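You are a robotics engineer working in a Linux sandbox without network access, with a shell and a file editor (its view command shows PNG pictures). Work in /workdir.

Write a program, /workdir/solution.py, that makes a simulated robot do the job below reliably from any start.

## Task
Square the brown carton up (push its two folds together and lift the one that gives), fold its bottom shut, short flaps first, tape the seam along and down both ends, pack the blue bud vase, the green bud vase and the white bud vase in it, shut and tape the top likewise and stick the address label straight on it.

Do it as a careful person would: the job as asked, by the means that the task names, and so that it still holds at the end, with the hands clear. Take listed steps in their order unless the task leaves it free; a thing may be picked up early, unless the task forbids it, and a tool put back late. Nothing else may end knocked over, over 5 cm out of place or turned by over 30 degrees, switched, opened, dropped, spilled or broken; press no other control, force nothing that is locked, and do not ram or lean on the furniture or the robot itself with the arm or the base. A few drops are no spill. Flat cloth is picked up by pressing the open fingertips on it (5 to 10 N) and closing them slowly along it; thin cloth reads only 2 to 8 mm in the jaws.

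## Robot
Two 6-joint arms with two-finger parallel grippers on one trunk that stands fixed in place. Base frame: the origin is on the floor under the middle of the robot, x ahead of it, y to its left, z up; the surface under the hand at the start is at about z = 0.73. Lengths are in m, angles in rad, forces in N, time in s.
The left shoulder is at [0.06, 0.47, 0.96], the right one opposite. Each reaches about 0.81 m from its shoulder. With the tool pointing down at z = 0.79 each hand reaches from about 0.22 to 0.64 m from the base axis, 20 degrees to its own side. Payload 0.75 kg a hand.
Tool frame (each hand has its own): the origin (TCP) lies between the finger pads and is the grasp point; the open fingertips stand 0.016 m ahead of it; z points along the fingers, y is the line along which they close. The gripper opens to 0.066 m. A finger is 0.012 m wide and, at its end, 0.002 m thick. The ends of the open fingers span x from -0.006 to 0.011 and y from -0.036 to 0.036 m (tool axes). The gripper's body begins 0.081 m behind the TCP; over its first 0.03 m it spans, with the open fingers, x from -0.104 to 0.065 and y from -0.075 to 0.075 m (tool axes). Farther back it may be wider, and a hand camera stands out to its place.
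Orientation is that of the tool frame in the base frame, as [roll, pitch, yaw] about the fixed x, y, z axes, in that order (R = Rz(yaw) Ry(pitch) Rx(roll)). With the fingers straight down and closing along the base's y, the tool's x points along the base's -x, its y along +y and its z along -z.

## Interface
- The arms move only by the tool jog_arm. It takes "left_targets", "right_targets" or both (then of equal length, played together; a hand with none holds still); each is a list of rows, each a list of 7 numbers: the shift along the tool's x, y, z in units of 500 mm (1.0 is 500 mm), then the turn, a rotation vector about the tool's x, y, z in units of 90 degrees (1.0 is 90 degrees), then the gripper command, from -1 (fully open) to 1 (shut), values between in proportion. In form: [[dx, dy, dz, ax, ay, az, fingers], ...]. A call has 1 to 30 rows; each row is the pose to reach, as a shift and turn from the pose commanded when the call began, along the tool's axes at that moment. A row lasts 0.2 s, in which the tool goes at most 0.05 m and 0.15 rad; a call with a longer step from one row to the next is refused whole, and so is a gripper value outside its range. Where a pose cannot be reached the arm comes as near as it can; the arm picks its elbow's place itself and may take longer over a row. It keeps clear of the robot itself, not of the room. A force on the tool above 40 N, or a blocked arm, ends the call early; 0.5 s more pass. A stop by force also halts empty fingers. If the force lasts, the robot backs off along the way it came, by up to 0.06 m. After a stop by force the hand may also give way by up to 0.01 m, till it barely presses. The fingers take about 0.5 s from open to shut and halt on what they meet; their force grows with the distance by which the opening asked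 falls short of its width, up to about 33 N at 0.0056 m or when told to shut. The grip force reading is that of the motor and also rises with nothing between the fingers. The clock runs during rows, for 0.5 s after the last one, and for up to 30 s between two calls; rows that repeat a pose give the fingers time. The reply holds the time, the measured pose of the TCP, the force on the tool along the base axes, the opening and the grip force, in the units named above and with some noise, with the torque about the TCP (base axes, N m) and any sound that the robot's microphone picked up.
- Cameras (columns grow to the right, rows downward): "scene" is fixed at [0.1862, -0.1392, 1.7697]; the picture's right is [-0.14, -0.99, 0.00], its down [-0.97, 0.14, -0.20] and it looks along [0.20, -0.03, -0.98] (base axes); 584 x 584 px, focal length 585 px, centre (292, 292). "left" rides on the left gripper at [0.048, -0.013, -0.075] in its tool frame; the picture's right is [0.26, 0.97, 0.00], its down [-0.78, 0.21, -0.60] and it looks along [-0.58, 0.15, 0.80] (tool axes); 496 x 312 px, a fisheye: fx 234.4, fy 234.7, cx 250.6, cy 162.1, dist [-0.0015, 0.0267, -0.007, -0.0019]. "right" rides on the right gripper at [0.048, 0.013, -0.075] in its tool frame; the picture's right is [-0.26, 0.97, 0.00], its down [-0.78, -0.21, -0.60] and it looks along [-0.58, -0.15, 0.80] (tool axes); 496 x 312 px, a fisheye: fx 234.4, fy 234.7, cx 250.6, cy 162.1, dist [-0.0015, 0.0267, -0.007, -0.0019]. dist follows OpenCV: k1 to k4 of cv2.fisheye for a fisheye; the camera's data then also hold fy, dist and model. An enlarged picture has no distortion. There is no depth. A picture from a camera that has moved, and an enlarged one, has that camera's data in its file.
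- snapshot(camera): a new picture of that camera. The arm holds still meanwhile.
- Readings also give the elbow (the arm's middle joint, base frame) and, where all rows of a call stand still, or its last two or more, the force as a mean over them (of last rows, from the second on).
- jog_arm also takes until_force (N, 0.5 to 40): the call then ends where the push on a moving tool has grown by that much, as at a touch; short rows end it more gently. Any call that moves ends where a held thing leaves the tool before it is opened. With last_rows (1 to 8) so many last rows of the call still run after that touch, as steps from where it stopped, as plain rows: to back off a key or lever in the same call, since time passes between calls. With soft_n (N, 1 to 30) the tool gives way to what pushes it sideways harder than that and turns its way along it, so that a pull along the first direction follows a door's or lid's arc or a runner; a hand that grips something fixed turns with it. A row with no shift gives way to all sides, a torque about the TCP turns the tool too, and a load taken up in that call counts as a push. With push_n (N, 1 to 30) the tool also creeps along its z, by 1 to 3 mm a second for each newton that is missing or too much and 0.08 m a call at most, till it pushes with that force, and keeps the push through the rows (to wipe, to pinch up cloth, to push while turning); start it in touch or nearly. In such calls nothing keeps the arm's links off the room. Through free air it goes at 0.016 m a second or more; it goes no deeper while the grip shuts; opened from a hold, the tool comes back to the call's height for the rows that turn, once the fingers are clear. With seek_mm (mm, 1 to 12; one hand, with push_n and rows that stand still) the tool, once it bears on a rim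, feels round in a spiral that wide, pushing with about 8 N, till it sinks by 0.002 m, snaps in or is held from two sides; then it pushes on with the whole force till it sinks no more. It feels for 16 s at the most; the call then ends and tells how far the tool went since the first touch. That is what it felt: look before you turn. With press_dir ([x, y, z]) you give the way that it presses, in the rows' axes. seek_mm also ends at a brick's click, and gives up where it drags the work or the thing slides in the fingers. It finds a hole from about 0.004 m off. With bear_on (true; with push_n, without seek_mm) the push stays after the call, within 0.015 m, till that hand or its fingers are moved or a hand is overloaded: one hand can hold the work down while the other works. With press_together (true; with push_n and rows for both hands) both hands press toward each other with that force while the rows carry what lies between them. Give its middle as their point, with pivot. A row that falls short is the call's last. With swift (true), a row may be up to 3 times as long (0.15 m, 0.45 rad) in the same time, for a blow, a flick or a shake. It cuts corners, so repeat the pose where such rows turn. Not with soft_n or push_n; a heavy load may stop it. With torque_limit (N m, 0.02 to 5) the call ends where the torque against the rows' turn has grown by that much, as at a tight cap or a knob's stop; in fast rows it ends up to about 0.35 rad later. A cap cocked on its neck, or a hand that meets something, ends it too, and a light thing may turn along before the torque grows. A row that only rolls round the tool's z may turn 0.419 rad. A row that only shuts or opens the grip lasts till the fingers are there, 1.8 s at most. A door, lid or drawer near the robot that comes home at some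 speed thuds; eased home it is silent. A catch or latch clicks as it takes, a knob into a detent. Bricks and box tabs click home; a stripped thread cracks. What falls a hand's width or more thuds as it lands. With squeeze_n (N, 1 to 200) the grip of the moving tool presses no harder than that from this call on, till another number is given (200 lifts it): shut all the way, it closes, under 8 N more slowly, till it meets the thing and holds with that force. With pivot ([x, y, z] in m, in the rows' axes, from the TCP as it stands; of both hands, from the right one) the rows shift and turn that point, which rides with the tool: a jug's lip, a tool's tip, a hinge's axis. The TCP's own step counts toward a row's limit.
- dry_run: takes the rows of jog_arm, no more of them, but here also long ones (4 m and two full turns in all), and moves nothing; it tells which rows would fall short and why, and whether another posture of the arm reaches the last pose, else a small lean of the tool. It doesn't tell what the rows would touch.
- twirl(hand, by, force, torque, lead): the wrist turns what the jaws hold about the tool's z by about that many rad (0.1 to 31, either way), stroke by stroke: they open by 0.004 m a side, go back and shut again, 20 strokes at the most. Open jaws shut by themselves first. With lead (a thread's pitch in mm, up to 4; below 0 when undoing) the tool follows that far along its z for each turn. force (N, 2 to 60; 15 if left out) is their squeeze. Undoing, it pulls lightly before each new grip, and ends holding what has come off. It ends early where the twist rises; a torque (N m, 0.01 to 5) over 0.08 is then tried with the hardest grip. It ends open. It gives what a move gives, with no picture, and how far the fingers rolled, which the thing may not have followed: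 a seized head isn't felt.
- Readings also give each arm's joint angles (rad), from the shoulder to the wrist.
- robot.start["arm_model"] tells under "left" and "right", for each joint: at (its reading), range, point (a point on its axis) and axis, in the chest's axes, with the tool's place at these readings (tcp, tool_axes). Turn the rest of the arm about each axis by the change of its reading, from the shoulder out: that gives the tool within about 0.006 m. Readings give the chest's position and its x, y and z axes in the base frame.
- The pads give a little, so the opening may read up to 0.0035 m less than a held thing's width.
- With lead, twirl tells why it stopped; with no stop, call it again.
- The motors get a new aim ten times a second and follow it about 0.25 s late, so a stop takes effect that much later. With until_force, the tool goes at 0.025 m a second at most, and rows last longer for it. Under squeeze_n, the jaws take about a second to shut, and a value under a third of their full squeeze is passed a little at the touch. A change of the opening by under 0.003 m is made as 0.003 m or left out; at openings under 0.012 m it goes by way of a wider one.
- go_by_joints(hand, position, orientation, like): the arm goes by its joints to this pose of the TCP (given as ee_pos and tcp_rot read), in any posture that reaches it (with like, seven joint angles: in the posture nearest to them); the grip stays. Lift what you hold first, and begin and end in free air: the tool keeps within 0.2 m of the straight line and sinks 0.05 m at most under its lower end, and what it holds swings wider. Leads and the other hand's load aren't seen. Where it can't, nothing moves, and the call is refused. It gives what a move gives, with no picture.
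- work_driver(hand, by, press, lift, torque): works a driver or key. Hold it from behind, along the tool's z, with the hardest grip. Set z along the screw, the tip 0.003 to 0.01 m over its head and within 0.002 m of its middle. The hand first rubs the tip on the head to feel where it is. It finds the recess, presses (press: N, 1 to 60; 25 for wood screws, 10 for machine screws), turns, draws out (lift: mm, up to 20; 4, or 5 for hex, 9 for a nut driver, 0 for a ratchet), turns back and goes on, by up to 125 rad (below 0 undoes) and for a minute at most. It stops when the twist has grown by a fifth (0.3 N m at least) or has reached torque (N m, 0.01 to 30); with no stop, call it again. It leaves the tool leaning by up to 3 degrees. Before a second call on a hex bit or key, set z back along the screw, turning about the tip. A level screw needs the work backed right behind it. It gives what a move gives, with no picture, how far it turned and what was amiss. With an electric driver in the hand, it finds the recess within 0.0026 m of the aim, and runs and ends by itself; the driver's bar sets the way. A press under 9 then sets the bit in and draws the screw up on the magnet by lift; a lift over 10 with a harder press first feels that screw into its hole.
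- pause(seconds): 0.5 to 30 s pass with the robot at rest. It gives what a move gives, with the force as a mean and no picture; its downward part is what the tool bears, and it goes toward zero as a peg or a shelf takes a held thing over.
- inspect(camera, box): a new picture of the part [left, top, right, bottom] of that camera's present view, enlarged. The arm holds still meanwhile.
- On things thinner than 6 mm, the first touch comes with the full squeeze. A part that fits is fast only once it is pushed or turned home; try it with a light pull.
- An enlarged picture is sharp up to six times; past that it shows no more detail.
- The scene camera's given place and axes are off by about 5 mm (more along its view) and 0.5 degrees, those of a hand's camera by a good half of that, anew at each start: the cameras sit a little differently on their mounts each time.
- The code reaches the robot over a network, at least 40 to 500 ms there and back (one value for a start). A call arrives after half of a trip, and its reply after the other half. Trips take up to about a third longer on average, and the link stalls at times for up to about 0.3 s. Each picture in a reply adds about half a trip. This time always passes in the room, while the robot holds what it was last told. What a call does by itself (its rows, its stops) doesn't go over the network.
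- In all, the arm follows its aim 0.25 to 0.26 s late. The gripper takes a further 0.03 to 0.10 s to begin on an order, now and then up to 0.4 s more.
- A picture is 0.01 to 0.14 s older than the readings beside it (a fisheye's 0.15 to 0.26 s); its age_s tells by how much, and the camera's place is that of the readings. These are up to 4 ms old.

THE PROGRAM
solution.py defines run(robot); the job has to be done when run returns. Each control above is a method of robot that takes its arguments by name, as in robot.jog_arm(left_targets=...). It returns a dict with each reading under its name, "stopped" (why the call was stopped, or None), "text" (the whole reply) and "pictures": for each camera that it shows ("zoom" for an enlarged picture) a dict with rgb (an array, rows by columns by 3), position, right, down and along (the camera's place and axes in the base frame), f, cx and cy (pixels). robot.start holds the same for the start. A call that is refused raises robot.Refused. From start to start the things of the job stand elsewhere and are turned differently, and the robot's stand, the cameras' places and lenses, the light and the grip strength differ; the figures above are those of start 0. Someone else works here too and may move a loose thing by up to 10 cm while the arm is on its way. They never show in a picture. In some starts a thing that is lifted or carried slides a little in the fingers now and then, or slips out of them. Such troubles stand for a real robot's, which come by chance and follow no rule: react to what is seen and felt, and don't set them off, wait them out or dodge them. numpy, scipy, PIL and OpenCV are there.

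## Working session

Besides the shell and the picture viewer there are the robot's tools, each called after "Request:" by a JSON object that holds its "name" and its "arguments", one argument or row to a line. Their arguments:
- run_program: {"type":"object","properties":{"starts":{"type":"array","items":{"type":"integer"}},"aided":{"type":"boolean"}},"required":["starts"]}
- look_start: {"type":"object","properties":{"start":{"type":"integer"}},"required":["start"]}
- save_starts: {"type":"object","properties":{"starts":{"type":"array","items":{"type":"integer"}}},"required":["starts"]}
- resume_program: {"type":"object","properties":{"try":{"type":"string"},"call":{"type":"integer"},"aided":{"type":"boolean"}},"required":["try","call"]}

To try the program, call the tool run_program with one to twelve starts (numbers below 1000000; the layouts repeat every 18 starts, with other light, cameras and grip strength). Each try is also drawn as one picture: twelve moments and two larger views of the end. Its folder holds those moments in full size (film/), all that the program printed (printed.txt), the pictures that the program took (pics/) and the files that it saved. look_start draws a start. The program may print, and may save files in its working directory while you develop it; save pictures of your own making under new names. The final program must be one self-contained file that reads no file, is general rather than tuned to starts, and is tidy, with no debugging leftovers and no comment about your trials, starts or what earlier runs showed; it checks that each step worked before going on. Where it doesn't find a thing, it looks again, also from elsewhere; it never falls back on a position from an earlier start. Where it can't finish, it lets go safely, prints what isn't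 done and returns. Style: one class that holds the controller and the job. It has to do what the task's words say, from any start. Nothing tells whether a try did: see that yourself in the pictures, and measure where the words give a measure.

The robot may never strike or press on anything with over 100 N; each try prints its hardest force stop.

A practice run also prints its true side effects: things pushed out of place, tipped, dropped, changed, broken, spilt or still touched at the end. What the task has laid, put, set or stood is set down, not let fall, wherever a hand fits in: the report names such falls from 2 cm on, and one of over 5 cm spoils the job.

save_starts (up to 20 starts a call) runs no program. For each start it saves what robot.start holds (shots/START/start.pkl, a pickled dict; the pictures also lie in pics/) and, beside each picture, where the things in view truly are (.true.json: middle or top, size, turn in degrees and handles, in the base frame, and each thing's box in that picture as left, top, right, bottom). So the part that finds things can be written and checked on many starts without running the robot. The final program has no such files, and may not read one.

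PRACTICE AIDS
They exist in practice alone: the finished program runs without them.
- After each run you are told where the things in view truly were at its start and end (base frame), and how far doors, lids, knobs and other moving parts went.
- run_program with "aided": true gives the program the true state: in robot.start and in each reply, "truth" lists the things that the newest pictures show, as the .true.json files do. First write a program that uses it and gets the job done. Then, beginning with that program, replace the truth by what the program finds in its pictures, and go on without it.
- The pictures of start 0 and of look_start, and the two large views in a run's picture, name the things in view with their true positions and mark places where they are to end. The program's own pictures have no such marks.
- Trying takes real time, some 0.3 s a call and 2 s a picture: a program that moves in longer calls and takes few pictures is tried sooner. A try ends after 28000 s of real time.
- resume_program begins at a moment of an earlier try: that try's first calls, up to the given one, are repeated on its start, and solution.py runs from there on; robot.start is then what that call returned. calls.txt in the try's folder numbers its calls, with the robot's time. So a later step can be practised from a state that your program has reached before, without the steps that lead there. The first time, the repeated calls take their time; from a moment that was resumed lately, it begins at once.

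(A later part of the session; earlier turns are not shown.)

```bash
cd /workdir/src; sed -n 330,620p 8_stages.py
```

```text
        self.dab(1, 23, LEG_TOPS)
        self.dab(1, 25, LEG_MIDDLES)
        self.dab(1, 28, LEG_ENDS)
        self.run_gun(0.012, (0.19, 0.0365, 45))

    def tape_contrasts(self, view, spots):
        """How the colour at spots on the carton's middle line differs from that of the card on either side."""
        view, frame = self.true(view)[0], standing(self.box, self.upright)
        middle, *sides = (np.log(colours_at(view, apply(frame, spots + y * Y))) for y in (0.012, -0.04, 0.04))
        return middle - np.array(sides)

    def seam_is_taped(self):
        self.park()
        view = self.zoom(standing(self.box, self.upright)[:3, 3], 0.16)
        redder = self.tape_contrasts(view, grid(np.linspace(-0.092, 0.092, 30), [0], [LONG_H])) @ [1, 0, -1]
        return np.mean(redder.min(axis=0) > 0.15) > 0.85

    def end_is_taped(self, side):
        """Looks with a hand at the end wall on its side, where the tape may show only by its gloss."""
        frame = standing(self.box, self.upright)
        leg = grid([-SIGN[side] * (HALF_L + CARD)], [0], LONG_H - np.linspace(0.008, 0.03, 8))
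        views = self.tour(side, apply(frame, leg[4]), 0.2, 3, (55, 70, 85, 100), -SIGN[side] * frame[:3, 0])
        views = self.legs(views, frame, side)  # dev
        taped = any(np.mean(norm(self.tape_contrasts(view, leg)).min(axis=0) > 0.07) > 0.85 for view in views)
        self.park(side)
        return taped

    def tape_is_on(self):
        return self.seam_is_taped() and all(map(self.end_is_taped, SIDES))

    def tape_seam(self):
        """Runs the gun up the far wall, along the seam and down the near wall, while the left hand holds the carton."""
        frame = self.follow_box()
        self.reach('right', [frame @ T @ self.grasp for T in TAPE_WAY])
        self.measure_grasp()
        self.start_tape()
        height = self.roll_tape(ROLLER_UP - 0.001, [(-0.09, 85), (-0.05, 85), (-0.01, 85)])
        self.measure_grasp()
        self.glide(left=carry(frame, [holding_down(TWO_TIPS, 0, 0, 0.025)]))
        self.glide(0.02, {'left': 0.016}, left=carry(frame, [holding_aside(-0.053, 0.025)]))
        self.glide(0.008, left=carry(frame, [holding_aside(-0.053), holding_aside(-0.053, 0, 12)]))
        self.rep('aside')  # dev
        height = self.roll_tape(height, [(0.023, 82), (0.057, 69), (0.09, 57)])
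        self.measure_grasp()
        self.run_gun(0.006, (0.096, height, 55, 2, 3), (0.1, height + 0.008, 50), (ROLLER_OUT + 0.02, height + 0.004, 40))
        self.glide(0.008, left=carry(frame, [holding_aside(*spot) for spot in ((-0.053,), (-0.053, 0.015), (-0.028, 0.015), (-0.028,))]))
        self.glide(left=carry(frame, [holding_aside(-0.028, 0, 17), holding_aside(-0.028, 0, 17, 2)]))
        self.rep('in')  # dev
        self.end_tape()
        self.rep('ended')  # dev
        self.glide(left=carry(frame, [holding_aside(-0.028), holding_aside(-0.03, 0.02), holding_aside(-0.15, 0.08)]))
        self.glide(right=carry(frame, [gun_at(0.12, 0.06, 70, 0.03) @ self.grasp]))
        self.measure_grasp()

    # ------------------------------------------------------------ moving the standing carton

    def clamp(self, y, z, site):
        """Clamps the carton by its end walls and slides it to a site. Gives its frame there."""
        frame = self.bring({side: [clamping(side, y, z, 0.014), clamping(side, y, z)] for side in SIDES})
        self.both(frame, 0.004, clamping, (y, z), (y, z, 0, CLAMP))
        frames = [standing(place, self.upright) for place in np.linspace(self.box[:3], site, 6)]
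        self.glide(0.008, **{side: [carry(each, [clamping(side, y, z, 0, CLAMP)])[0] for each in frames] for side in SIDES})
        self.box[:3] = site
        self.note_carton(box_shape(self.box, self.upright), self.box)
        return frames[-1]

    def tow(self):
        """Draws the carton to its site by a long flap, with whichever hand reaches it best."""
        def margins(hold):
            yield 0.02 - 0.0002 * abs(hold[3]) if abs(self.box[4 + hold[1]]) < 25 * DEG else -1
            yield leeway(hold[0], towing_way(self.box, self.site, self.upright, *hold[1:]), WIDE, self.obstacles(['carton']))

        (side, *hold), margin = best_of(itertools.product(SIDES, (FRONT, BACK), (-90, 90), (0, 18, -18)), margins)
        self.note('tow', side, hold, margin)  # dev
        if margin > -0.005:
            way = towing_way(self.box, self.site, self.upright, *hold)
            self.reach(side, way, WIDE)
            self.settle(0.012, **{side: way[1]})
            self.pinch_flap(side)
            self.glide(0.01, **{side: way[2:-1]})
            self.fingers(side, 0.033)
            self.glide(**{side: way[-1]})
            self.box[:3] = self.site
            self.find_box()

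    def strayed(self, distance, degrees):
        return norm(self.box[:2] - self.site[:2]) > distance or abs(self.box[2] - self.site[2]) > degrees * DEG

    def place_box(self):
        """Measures the standing carton and brings it back to its site. While open at both ends it would fold up if clamped."""
        self.find_box()
        stiff = self.upright or min(self.box[4 + NEAR], self.box[4 + FAR]) > 70 * DEG
        if self.strayed(0.04, 15) or self.strayed(0.015, 7) and not stiff:
            self.tow()
        if self.strayed(0.012, 5) and stiff:
            z = 0.005 if self.upright else -0.022
            self.both(self.clamp(0, z, self.site), 0.012, clamping, (0, z), (0, z, 0.02), (0, z + 0.1, 0.025))
            self.find_box()

    def lay_down(self):
        """Lifts the carton by two spots near its front wall, so that it turns between the fingertips onto its back wall."""
        frame = self.clamp(0.043, -0.005, self.site)
        self.both(frame, 0.005, clamping, (0.03, 0.028, 0, CLAMP), (0.005, 0.044, 0, CLAMP))
        self.wait(1)
        self.both(frame, 0.005, clamping, (-0.005, 0.035, 0, CLAMP), (-0.027, 0, 0, CLAMP))
        self.both(frame, 0.008, clamping, (-0.027, 0), (-0.027, 0, 0.02), (-0.02, 0.08, 0.025))
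        self.upright = True
        self.note_tube(laid(self.site))

    # ------------------------------------------------------------ packing

    def look_at_vase(self, side, colour):
        """Measures a vase with the camera of the hand that is about to take it."""
        foot = vase_below(*self.true(self.snapshot(side)), self.vases[colour])
        if foot is None:
            raise Trouble(f'the {colour} vase has been moved')
        self.note('vase', colour, (foot - self.vases[colour]) * 1000)  # dev
        self.note_vase(colour, foot)

    def take_vase(self, side, colour, heading, pitch):
        def hand(back):
            return vase_frame(self.vases[colour], heading) @ on_neck(pitch, back)

        self.reach(side, [hand(0.06), hand(0)], NECK_OPENING)
        self.look_at_vase(side, colour)
        self.settle(0.012, **{side: hand(0.027)})
        self.look_at_vase(side, colour)
        self.settle(0.006, **{side: [hand(0.018), hand(0)]})
        self.fingers(side, 0, 20)
        self.note('neck', self.opening[side])  # dev
        self.hold(side, colour, 0.1, 0.03 * Z, VASE_POINTS, on_neck(pitch))
        self.glide(0.01, **{side: raised(hand(0), 0.035)})
        self.check_vase(side)

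    def check_vase(self, side):
        if not 0.016 < self.opening[side] < 0.026:
            self.let_go(side, NECK_OPENING)
            raise Trouble('a vase is not in the fingers')

    def set_vase_down(self, side, foot):
        colour, grasp = self.load[side].name, self.load[side].grasp
        pitch = -np.arcsin(grasp[2, 2]) / DEG
        down = vase_frame(foot, best_hold(side, foot, (pitch,), self.obstacles())[0][0]) @ grasp
        self.reach(side, [raised(down, 0.035), down])
        self.check_vase(side)
        self.settle(0.01, **{side: raised(down, 0.012)})
        self.glide(0.004, **{side: raised(down, -0.002)})
        self.let_go(side, NECK_OPENING)
        self.lift_off(side)
        self.note_vase(colour, foot)

    def relay(self, colour, pitches):
        """Has the left hand bring a vase within the right one's reach."""
        foot, blocks = self.vases[colour], self.obstacles([colour])
        (heading, pitch), _ = best_hold('left', foot, (80, 70, 60), blocks)
        spot, margin = plan_relay(foot, pitch, pitches, self.blocks['board'][0], self.edge, blocks)
        self.note('relay', spot, margin)  # dev
        if margin < 0:
            raise Trouble(f'there is no room to hand the {colour} vase on')
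        self.take_vase('left', colour, heading, pitch)
        self.set_vase_down('left', spot)
        self.park('left')

    def pack_vase(self, colour):
        slot = SLOTS[COLOURS.index(colour)]
        (heading, pitch), margin = best_hold('right', self.vases[colour], slot[2], self.obstacles([colour]))
        if margin < 0.01:
            self.relay(colour, slot[2])
            (heading, pitch), _ = best_hold('right', self.vases[colour], slot[2], self.obstacles([colour]))
        self.take_vase('right', colour, heading, pitch)

        def way(skew):
            return [standing(self.box, True) @ T @ on_neck(pitch) for T in packing_way(slot, skew)]

        skew = max((0, -5, 5, -10, 10), key=lambda each: min(ease(easiest('right', way(each))), 0.15) - 0.002 * abs(each))
        self.reach('right', way(skew))
        self.check_vase('right')
        self.follow_box()
        self.settle(0.012, right=way(skew)[1:3])
        self.glide(0.005, right=way(skew)[3:])
        self.rep('down')  # dev
        self.let_go('right', 0.036)
        self.glide(0.01, right=[raised(way(skew)[-1], 0.02), shifted(way(skew)[2], -0.01 * standing(self.box, True)[:3, 0] * np.sign(slot[0][0]))])
        self.lift_off('right', height=0.08)

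    def is_packed(self, colour):
        """Looks down into the carton for a patch of a vase's glaze."""
        frame = standing(self.box, True)
        spots = apply(frame, grid(np.arange(-0.08, 0.081, 0.005), np.arange(-0.045, 0.046, 0.005), [0]))
        for view in self.tour('right', frame[:3, 3], 0.27, 3, (65, 80, 95, 110), cone=16):
            view = self.true(view)[0]
            glaze = np.nan_to_num(sample(view['maps'][colour], project(view, spots[:, None] + 0.014 * RING)))
            self.note('packed', colour, [round(float(np.nan_to_num(sample(view['maps'][c], project(view, spots[:, None] + 0.014 * RING))).mean(axis=1).max()), 2) for c in COLOURS])  # dev
            if glaze.mean(axis=1).max() > 0.55:
                return True
        return False

    # ------------------------------------------------------------ the label

    def label_hold(self):
        """The skew with which the left hand takes the label and the pitch with which it lays it on."""
        def margins(hold):
            yield 0.02 - 0.0001 * sum(hold) + 0.0036
            yield leeway('left', carry(level(*self.label[:2], LABEL_Z, self.label[2]), peeling_way(hold[0])), LABEL_OPENING,
                         self.obstacles(['feeder']) + [TABLE_BLOCK])
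            yield leeway('left', carry(standing(self.box, True) @ LABEL_PLACE, sticking_way(*hold)), 0, self.obstacles(['carton']))

        return best_of(itertools.product((0, 15, 30, 45), (36, 48)), margins)[0]

    def take_label(self):
        """Pinches the end that stands out from the feeder and peels the label off."""
        self.find_label()
        self.peeling = self.label_hold()
        way = [level(*self.label[:2], LABEL_Z, self.label[2]) @ T for T in peeling_way(self.peeling[0])]
        self.reach('left', way, LABEL_OPENING)
        views = self.true(self.snapshot('left'), self.zoom([*self.label[:2], LABEL_Z], 0.12))
        now, share, _ = refine(views, 'paper', label_shape, self.label, [0.01, 0.01, 0.05], (0.01, 0.005, 0.003))
        self.note('label near', self.peeling, (now - self.label) * [1000, 1000, 1 / DEG], share)  # dev
        if share < 0.25 or norm(now[:2] - self.label[:2]) > 0.007:
            raise Trouble('the label has been moved')
        self.settle(0.01, left=way[1])
        self.glide(0.002, {'left': 0}, left=way[2])
        self.fingers('left', 0)
        self.glide(0.006, left=way[3:])
        self.hold('left', 'label', 0, 0 * Z, held_label_shape([LABEL_HALF[0], 0, 0, 35 * DEG, 0])[0], on_label(self.peeling[0], 28, 35))

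    def put_label_back(self):
        way = [level(*self.label[:2], LABEL_Z, self.label[2]) @ T for T in peeling_way(self.peeling[0])[::-1]]
        self.reach('left', way)
        self.glide(0.006, left=way[1:4])
        self.let_go('left', LABEL_OPENING)
        self.glide(0.006, left=way[4:])
        self.park('left')

    def aim_label(self, place, lean):
        """Where to bring the label that hangs over its place, given how the cameras see it sit in the fingers."""
        def fit(views):
            found, share, _ = refine(views, 'paper', held_label_shape, guess, [0.01, 0.01, 0.1, 0.1, 0.003], (0.015, 0.008, 0.004, 0.003))
            self.note('label', (found - guess) * [1000, 1000, 1 / DEG, 1 / DEG, 1000], share)  # dev
            return found if share > 0.4 else None

        end = apply(place, LABEL_HALF * X)
        found = guess = [*end[:2], bearing(place[:3, 0]), lean * DEG, end[2] + 0.01]
        with suppress(*[Trouble] * self.retrying):
            found = self.search('the held label', end, 0.12, self.tour('right', end, 0.2, 3, (50, 65), unit(place[:3, 0] + Z)), fit)
        return level(*end, guess[2]) @ inverse(level(*found[:2], end[2], found[2])) @ place

    def lay_label(self):
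        """Lays the label down on the carton and has the right hand pin it while the left one lets go."""
        skew, pitch = self.peeling
        self.reach('left', carry(standing(self.box, True) @ LABEL_PLACE, sticking_way(skew, pitch)))
        place = self.follow_box() @ LABEL_PLACE
        self.settle(0.01, left=place @ on_label(skew, pitch, pitch + 7, 0, 0.01))
        way = self.aim_label(place, pitch + 7) @ np.array(sticking_way(skew, pitch))
        self.reach('right', carry(place, [pressing(0.13, 0, 0.06), pressing(-0.04, 0)]), 0)
        self.settle(0.02, right=place @ pressing(0.04, 0, 0.05)[0])
        self.settle(0.004, left=raised(way[1], 0.01))
        self.glide(0.004, left=list(way[1:5]))
        self.press(place, [(0.036, 0), (0.01, 0)])
        self.glide(0.01, right=carry(place, [pressing(0.01, 0, 0.006), pressing(0.01, 0), pressing(0.01, 0, 0, 7)]))
        self.let_go('left', 0.008)
        self.glide(0.004, left=way[5])
        self.glide(left=raised(shifted(way[5], -0.04 * way[5][:3, 2]), 0.04))
        self.glide(0.01, right=carry(place, [pressing(0.01, 0), pressing(0.01, 0, 0.03)]))
        self.park('left')

    def smooth_label(self):
        place = standing(self.box, True) @ LABEL_PLACE
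        if norm(tip_of(self.goal('right')) - place[:3, 3]) > 0.05:
            self.reach('right', carry(place, [pressing(0, 0, 0.04), pressing(-0.04, 0), pressing(0.04, 0)]), 0)
        self.press(place, itertools.product((-0.024, -0.043, 0, 0.022, 0.043), (0, -0.021, 0.021)))
        self.lift_off('right')

    def label_turn(self):
        """By how much the label on the carton is turned from the seam; None if it is not seen there."""
        place = standing(self.box, True) @ LABEL_PLACE
        views = [*self.tour('left', place[:3, 3], 0.25, 1, (55, 70), cone=40)]
        self.park()
        views.append(self.zoom(place[:3, 3], 0.14))
        shape, guess = partial(label_shape, height=place[2, 3]), [*place[:2, 3], self.box[2]]
        start, score = seek(self.true(*views), 'paper', shape, guess, 0.025, np.arange(-20, 21, 4) * DEG, 0.003)
        found, share, _ = refine(self.true(*views), 'paper', shape, start, [0.02, 0.02, 0.1], (0.004, 0.003))
        self.note('label on', (found - guess) * [1000, 1000, 1 / DEG], score, share)  # dev
        return abs(found[2] - self.box[2]) if score > 0.18 and share > 0.4 else None

    def press(self, frame, spots):
        for x, y in spots:
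            self.glide(0.012, right=carry(frame, [pressing(x, y, 0.012), pressing(x, y), pressing(x, y, 0, 7), pressing(x, y, 0, 7),
                                                  pressing(x, y), pressing(x, y, 0.012)]))
```

```bash
cd /workdir/src; cat 6_control.py 9_job.py
```

```text
# ---------------------------------------------------------------- controller and job

class Trouble(Exception):
    """A step did not go as planned."""


# What an arm was last told: the joint readings aimed at, the way each joint last ran, the push and the pose sent for it.
Order = namedtuple('Order', 'aim sense push sent')
COLOURS = ('blue', 'green', 'white')
# The angles that the short and the long flaps may have: open, sprung back or shut.
FLAP_STATES = ((0, 0), (55, 0), (86, 0), (88, 55), (90, 90))
BOARD_SLIDE = 0.041
NO_PUSH = np.zeros(3)
# What a hand holds: its name, mass, centre of weight and outer points, and the hand's pose in that thing's frame.
Load = namedtuple('Load', 'name mass centre points grasp')
NO_LOAD = Load(None, 0.0, np.zeros(3), np.zeros((0, 3)), np.eye(4))


class Packer:
    def __init__(self, robot):
        self.robot = robot
        self.q, self.opening, self.heard = {}, {}, []
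        self.read(robot.start)
        self.errors = np.zeros(len(ERROR_SPREAD))
        self.order = {side: Order(q, np.zeros(6), NO_PUSH, forward(side, q)) for side, q in self.q.items()}
        self.leads = {side: np.zeros((2, 6)) for side in SIDES}
        self.grip = {side: WIDE for side in SIDES}
        self.load = {side: NO_LOAD for side in SIDES}
        self.whites = {camera: [] for camera in ERRORS}
        self.scene = None
        self.blocks = {'robot': BODY, 'easel': [EASEL], 'unknown': [(pose([0.42, -0.2, TABLE]), np.array([0.2, 0.6, 0.1]))]}
        self.sightings, self.places, self.vases = [], [], {}
        self.tube = self.box = self.board = self.board_home = self.label = self.gun = self.edge = self.site = None
        self.watched = self.peeling = self.gun_home = self.fallen = None
        self.lifted = self.upright = self.stands = self.retrying = False

    # ------------------------------------------------------------ moving

    def read(self, reply):
        for side in SIDES:
            self.q[side] = np.delete(np.array(reply[side + '_joint angles'], float), 2)
            self.opening[side] = reply[side + '_opening']
        self.heard += re.findall(r'heard:.*', reply['text'])
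        return reply

    def offsets(self, side):
        return self.errors[ERRORS[side]][:6]

    def at(self, side):
        return forward(side, self.q[side] + self.offsets(side))

    def goal(self, side):
        return forward(side, self.order[side].aim + self.offsets(side))

    def next_order(self, side, last, aim, push):
        """The order that brings the soft joints to an aim, against their friction, the weights and a push."""
        sense = np.clip(last.sense + (aim - last.aim) / 0.002, -1, 1)
        sag, bend = (give(side, aim, force, self.load[side][1:3]) for force in (NO_PUSH, push))
        friction = sense * (JOINT_FRICTION + LOAD_FRICTION * np.abs(sag))
        lead = (self.leads[side][0] * (1 - sense) + self.leads[side][1] * (1 + sense)) / 2
        return Order(aim, sense, push, forward(side, np.clip(aim + bend + friction + lead, JOINT_LOW + 0.01, JOINT_HIGH - 0.01)))

    def learn(self, side, run):
        """Corrects the leads of the joints that have just run through free air."""
        miss = np.clip(self.order[side].aim - self.q[side], -0.008, 0.008)
        self.leads[side] += 0.6 * miss * np.array([run < -0.005, run > 0.005])

    def send_by_joints(self, side, order):
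        reply = self.read(self.robot.go_by_joints(
            hand=side, position=order.sent[:3, 3].tolist(), like=np.insert(order.aim, 2, 0).tolist(),
            orientation=Rotation.from_matrix(order.sent[:3, :3]).as_euler('xyz').tolist()))
        self.order[side] = order
        return reply

    def resume(self):
        """After a stop the robot has dropped its commands, so both arms take up their orders again."""
        for side in SIDES:
            self.send_by_joints(side, self.order[side])

    def check_loads(self, reply):
        for side, load in self.load.items():
            if f'({side} hand): the held thing left' in reply['text'] or load.mass and self.opening[side] < 0.008:
                self.load[side], self.fallen = NO_LOAD, apply(self.at(side), load.centre)
                self.order[side] = self.next_order(side, self.order[side], self.q[side], NO_PUSH)
                self.resume()
                raise Trouble(f'the {side} hand has lost its hold')

    def play(self, orders, grips=(), **options):
        """Plays equally long lists of orders as rows, and goes on once after a stop."""
        done, stops, count = 0, 0, len(next(iter(orders.values())))
        before = dict(self.grip)
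        self.grip.update(grips)
        openings = {side: np.linspace(before[side], self.grip[side], count + 1)[1:] for side in orders}
        while done < count:
            rows = {}
            for side in orders:
                steps = [inverse(self.order[side].sent) @ order.sent for order in orders[side][done:done + 30]]
                rows[side + '_targets'] = [[*(D[:3, 3] / 0.5).tolist(), *(rotation_vector(D[:3, :3]) / (90 * DEG)).tolist(),
                                            1 - 2 * float(opening) / WIDE] for D, opening in zip(steps, openings[side][done:])]
            reply = self.read(self.robot.jog_arm(**rows, **options))
            short = re.search(r'out of reach.*?row (\d+)', reply['text'])
            row = short or re.search(r'in row (\d+)', reply['text'])
            played = max(int(row.group(1)) - 3 if row else 0, 0) if short or reply['stopped'] else 30
            done = min(done + played, count)
            if played:
                self.order.update({side: orders[side][done - 1] for side in orders})
            self.check_loads(reply)
            if short or reply['stopped']:
                stops += 1
                self.resume()
            if short:
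                self.blocks['robot'] = [(T, half + 0.006) for T, half in self.blocks['robot']]
                raise Trouble('an arm fell short of a pose')
            if stops > 1:
                raise Trouble('an arm was stopped: ' + str(reply['stopped']))

    def glide(self, step=0.03, grips=(), free=False, **paths):
        """Moves the hands in step along straight lines through poses, each alone or paired with a force to push with."""
        paths = {side: path if isinstance(path, list) else [path] for side, path in paths.items()}
        poses, pushes = {side: [self.goal(side)] for side in paths}, {side: [self.order[side].push] for side in paths}
        for k in range(max(map(len, paths.values()))):
            ends = {side: split(path[min(k, len(path) - 1)]) for side, path in paths.items()}
            count = 1 + int(max(max(*np.divide(apart(poses[side][-1], T), (step, 0.1)), norm(push - pushes[side][-1]) / 5)
                                for side, (T, push) in ends.items()))
            for side, (T, push) in ends.items():
                poses[side] += between(poses[side][-1], T, count)
                pushes[side] += list(np.linspace(pushes[side][-1], push, count + 1)[1:])
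        orders = {}
        for side in paths:
            qs = follow(side, self.order[side].aim + self.offsets(side), [within_reach(side, T) for T in poses[side][1:]])
            if qs is None or np.any(qs - self.offsets(side) < JOINT_LOW - 0.1) or np.any(qs - self.offsets(side) > JOINT_HIGH + 0.1):
                raise Trouble(f'the {side} arm cannot reach a pose')
            orders[side] = [self.order[side]]
            for q, push in zip(qs, pushes[side][1:]):
                orders[side].append(self.next_order(side, orders[side][-1], q - self.offsets(side), push))
        self.play(self.in_short_rows(orders), grips)
        for side in paths if free else ():
            self.learn(side, orders[side][-1].aim - orders[side][max(-4, -len(orders[side]))].aim)

    @staticmethod
    def in_short_rows(orders):
        """The orders after the first, with more between them wherever a row would be too long."""
        rows = {side: [] for side in orders}
        for k in range(1, len(next(iter(orders.values())))):
            steps = [(*apart(way[k - 1].sent, way[k].sent), np.abs(way[k].aim - way[k - 1].aim).max()) for way in orders.values()]
            count = 1 + int(np.divide(steps, (0.048, 0.145, 0.16)).max())
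            for side, way in orders.items():
                rows[side] += [way[k]._replace(sent=T) for T in between(way[k - 1].sent, way[k].sent, count)]
        return rows

    def settle(self, step=0.03, grips=(), **paths):
        """Glides through free air and learns from where the joints come to rest."""
        self.glide(step, grips, True, **paths)

    def fingers(self, side, opening, squeeze=200):
        self.grip[side] = opening
        self.play({side: [self.order[side]] * 2}, squeeze_n=squeeze)

    def hold(self, side, name, mass, centre, points, grasp):
        """Notes that a hand holds a thing, whose centre of weight and outer points are given in its own frame."""
        self.load[side] = Load(name, mass, apply(inverse(grasp), centre), apply(inverse(grasp), points), grasp)
        self.blocks.pop(name, None)

    def let_go(self, side, opening):
        self.load[side] = NO_LOAD
        self.glide(**{side: self.goal(side)})
        self.fingers(side, opening)

    def wait(self, seconds):
        self.read(self.robot.pause(seconds=seconds))

    def obstacles(self, without=()):
        return [block for name, blocks in self.blocks.items() if name not in without for block in blocks]

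    def clearances(self, side, qs):
        """Distance of an arm from each obstacle and from the other arm (rows), for postures (columns)."""
        points = np.vstack([hand_points(side, self.grip[side]), self.load[side].points])
        both = [qs if each == side else self.order[each].aim[None] + self.offsets(each) for each in SIDES]
        return np.vstack([room(side, qs, self.obstacles() + [TABLE_BLOCK], points), arm_gap(*both) + 0.01])

    def route(self, side, start, end):
        """Postures to pass on the way to the end, so that the arm comes no nearer to anything than it must."""
        needed = np.minimum(self.clearances(side, np.array([start, end])).min(axis=1), 0.025)

        def slack(stations):
            qs = np.vstack([np.linspace(a, b, 3 + int(np.abs(b - a).max() / 0.06)) for a, b in zip([start] + stations, stations)])
            return (self.clearances(side, qs).min(axis=1) - needed).min()

        def lifted(q, angle):
            return [np.maximum(q - angle * np.eye(6)[1], JOINT_LOW + 0.1)] if angle else []

        lifts = sorted(itertools.product((0, 0.15, 0.35, 0.6), repeat=2), key=sum)
        best = (-np.inf, None)
        for middle, (first, last) in itertools.product(([], [PARK[side]]), lifts):
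            stations = lifted(start, first) + middle + lifted(end, last) + [end]
            best = max(best, (slack(stations), stations), key=lambda pair: pair[0])
            if best[0] > -0.002:
                break
        if best[0] < -0.015:
            raise Trouble(f'the {side} arm finds no free way')
        return best[1]

    def trace(self, side, q):
        """Glides gently to a posture along the way that the joints take."""
        start = self.order[side].aim + self.offsets(side)
        self.settle(0.04, **{side: list(forward(side, np.linspace(start, q, 2 + int(np.abs(q - start).max() / 0.09))[1:]))})

    def swing(self, side, q, halvings=3):
        """Goes straight by the joints to a posture, in shorter stretches where it is far or the robot refuses."""
        last, reply = self.order[side], None
        if np.abs(q - last.aim).max() < 2.6:
            with suppress(self.robot.Refused):
                reply = self.send_by_joints(side, self.next_order(side, last, q - self.offsets(side), NO_PUSH))
                self.check_loads(reply)
        if reply is None and halvings:
            for stop in ((last.aim + self.offsets(side) + q) / 2, q):
                self.swing(side, stop, halvings - 1)
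        elif reply is None:
            self.trace(side, q)
        elif reply['stopped']:
            self.order[side] = last
            self.resume()
            raise Trouble(f'the {side} arm was stopped on its way')
        else:
            self.learn(side, self.order[side].aim - last.aim)

    def ferry(self, side, q):
        """Carries a load to a posture. Rows are gentler, but only the joints' way leads through a straight wrist."""
        bends = self.order[side].aim[4], q[4]
        if np.prod(bends) > 0 and np.abs(bends).min() > 0.1:
            self.trace(side, q)
        if np.abs(self.q[side] + self.offsets(side) - q).max() > 0.15:
            self.swing(side, q)

    def travel(self, side, q, opening=None):
        if opening is not None and opening != self.grip[side]:
            self.fingers(side, opening)
        for station in self.route(side, self.order[side].aim + self.offsets(side), q):
            (self.ferry if self.load[side].mass else self.swing)(side, station)

    def reach(self, side, poses, opening=None):
        """Travels to the first of some poses, in the posture that suits all of them."""
        qs = easiest(side, [within_reach(side, T) for T in filled(poses)])
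        if qs is None or ease(qs) < -0.12:
            raise Trouble(f'the {side} arm cannot reach the work')
        self.travel(side, qs[0], opening)

    def park(self, *sides):
        for side in sides or SIDES:
            self.travel(side, PARK[side] + self.offsets(side))

    # ------------------------------------------------------------ looking

    def developed(self, picture, camera):
        """A picture as a view, with its camera as it was given."""
        view = dict(picture, camera=camera, q=self.q.get(camera))
        view.update({name: np.array(picture[name], float) for name in ('position', 'right', 'down', 'along')})
        whites = self.whites[camera]
        white = table_colour(view) if len(whites) < (1 if camera == 'scene' else 5) else None
        whites += [] if white is None else [white]
        view['maps'] = tint_maps(view['rgb'], np.median(whites, axis=0) if whites else np.ones(3))
        return view

    def snapshot(self, camera):
        if camera != 'scene':
            self.wait(0.5)
        return self.developed(self.robot.snapshot(camera=camera)['pictures'][camera], camera)

    def zoom(self, centre, half):
        """The scene camera's enlarged view of so much round a point."""
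        size = np.array(self.scene['rgb'].shape[1::-1])
        span = min(half * self.scene['f'] / norm(centre - self.scene['position']), size.min() / 2)
        middle = np.clip(project(self.scene, np.asarray(centre)), span, size - span)
        box = [int(v) for v in (*(middle - span), *(middle + span))]
        return self.developed(self.robot.inspect(camera='scene', box=box)['pictures']['zoom'], 'scene')

    def true(self, *views):
        return [corrected(view, self.errors) for view in views]

    def tour(self, side, target, distance, count, pitches=(40, 55, 70, 85), facing=Z, cone=66):
        """Yields a hand's views of a point, from the nearest good posture on through postures far from each other."""
        qs = viewpoints(side, np.asarray(target), distance, pitches)
        if len(qs):
            sights = unit(apply(forward(side, qs), MOUNT[side][None])[:, 0] - target)
            qs = qs[(self.clearances(side, qs).min(axis=0) > 0.035) & (sights @ facing > np.cos(cone * DEG))]
        weights = np.array([2, 2, 2, 1, 1.5, 0.6])
        gaps = norm((qs - self.q[side]) * weights) if len(qs) else []
        for k in range(min(count, len(qs))):
            q = qs[np.argmax(gaps) if k else np.argmin(gaps)]
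            gaps = np.minimum(gaps if k else np.inf, norm((qs - q) * weights))
            self.travel(side, q, None if self.load[side].name else WIDE)
            yield self.snapshot(side)

    # ------------------------------------------------------------ the job

    def square(self):
        if self.retrying:
            self.measure_tube()
        if abs(self.tube[3] - np.pi / 2) > 8 * DEG:
            self.make_room()
            self.drag_flat()
            self.open_carton()
            self.find_tube()
        if abs(self.tube[3] - np.pi / 2) > 8 * DEG:
            raise Trouble('the carton is not square')

    def stand(self):
        self.site = plan_work(self.obstacles(['carton']), self.edge)[0]
        self.note('site', self.site, min(work_margins(self.site, self.obstacles(['carton']), self.edge)))  # dev
        if self.retrying:
            self.find_carton(False)
        if not self.stands:
            self.stand_carton()
        self.find_box()

    def spread(self, lean=-6):
        self.place_box()
        if max(self.box[4 + FRONT], self.box[4 + BACK]) > lean * DEG:
            self.spread_flaps()
            self.find_box()

    def shut_short(self):
        self.spread(-1)
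        self.fold_short_flaps()
        self.find_box()
        if min(self.box[4 + NEAR], self.box[4 + FAR]) < 76 * DEG:
            raise Trouble('a short flap stands too high')

    def shut_and_tape(self):
        self.place_box()
        if self.retrying and self.tape_is_on():
            return
        self.fold_long_flaps()
        self.take_gun()
        self.tape_seam()
        self.put_gun()
        if not self.tape_is_on():
            raise Trouble('the tape does not cover the seam and both ends')

    def turn(self):
        if self.retrying:
            self.find_carton(True)
        if not self.upright:
            self.find_box()
            self.lay_down()
            self.find_tube()
        if not self.stands:
            self.stand_carton()
        self.find_box()

    def pack(self, colour):
        self.place_box()
        if not (self.retrying and self.is_packed(colour)):
            self.park()
            self.find_vases(list(self.vases))
            self.park()
            self.pack_vase(colour)
            if not self.is_packed(colour):
                raise Trouble(f'the {colour} vase was not seen in the carton')
        del self.vases[colour]
        self.blocks.pop(colour, None)

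    def stick_label(self):
        if self.load['left'].name == 'label':
            self.find_box()
        else:
            self.place_box()
            if not self.retrying or self.label_turn() is None:
                self.take_label()
        if self.load['left'].name == 'label':
            self.lay_label()
        self.smooth_label()
        self.find_box()
        turn = self.label_turn()
        if turn is None or turn > 5 * DEG:
            raise Trouble('the label does not lie straight on the carton')

    def return_gun(self):
        if self.gun_home is not None:
            self.take_gun()
            self.put_gun()
        self.park()

    def recover(self):
        """Takes the hands clear of the work and puts back what they hold."""
        for side in ('right', 'left'):
            now = self.goal(side)
            back = shifted(now, -0.04 * now[:3, 2] * (now[2, 2] > -0.77 and not self.load[side].name))
            for rise in (0.09, 0.05, 0.02) if now[2, 3] < 0.97 else ():
                try:
                    self.glide(0.015, **{side: [back, raised(back, rise)]})
                    break
                except Trouble:
                    continue
        for side in SIDES:
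            if self.load[side].name == 'gun':
                self.put_gun()
            elif self.load[side].name in COLOURS:
                self.set_vase_down(side, self.vases[self.load[side].name])
        self.park()

    def attempt(self, name, step):
        """Does a step, and again after trouble. Tells whether it got done."""
        troubles = Trouble, self.robot.Refused, ValueError
        for tries in range(4):
            self.retrying = tries > 0
            try:
                self.keep_watch()
                step()
                return True
            except troubles as trouble:
                print(f'Trouble with {name}: {trouble}.')
                for _ in range(2):
                    with suppress(*troubles):
                        self.recover()
                        break
        if self.load['left'].name == 'label':
            with suppress(*troubles):
                self.put_label_back()
        return False

    def steps(self):
        def shutting(end):
            return [(f'folding the short {end} flaps', self.shut_short), (f'shutting and taping the {end}', self.shut_and_tape)]

        return [('looking round', self.survey), ('squaring the carton', self.square), ('standing the carton', self.stand),
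                ('spreading the bottom flaps', self.spread), *shutting('bottom'), ('turning the carton over', self.turn),
                ('spreading the top flaps', self.spread),
                *[(f'packing the {colour} vase', partial(self.pack, colour)) for colour in COLOURS],
                *shutting('top'), ('sticking the label on', self.stick_label), ('laying the tape gun back', self.return_gun)]

    def work(self, first=0):
        steps = self.steps()
        for k, (name, step) in list(enumerate(steps))[first:]:
            if not self.attempt(name, step):
                print('Not done: ' + ', '.join(name for name, _ in steps[k:]) + '.')
                return
        print('The carton is packed, taped and labelled.')
```

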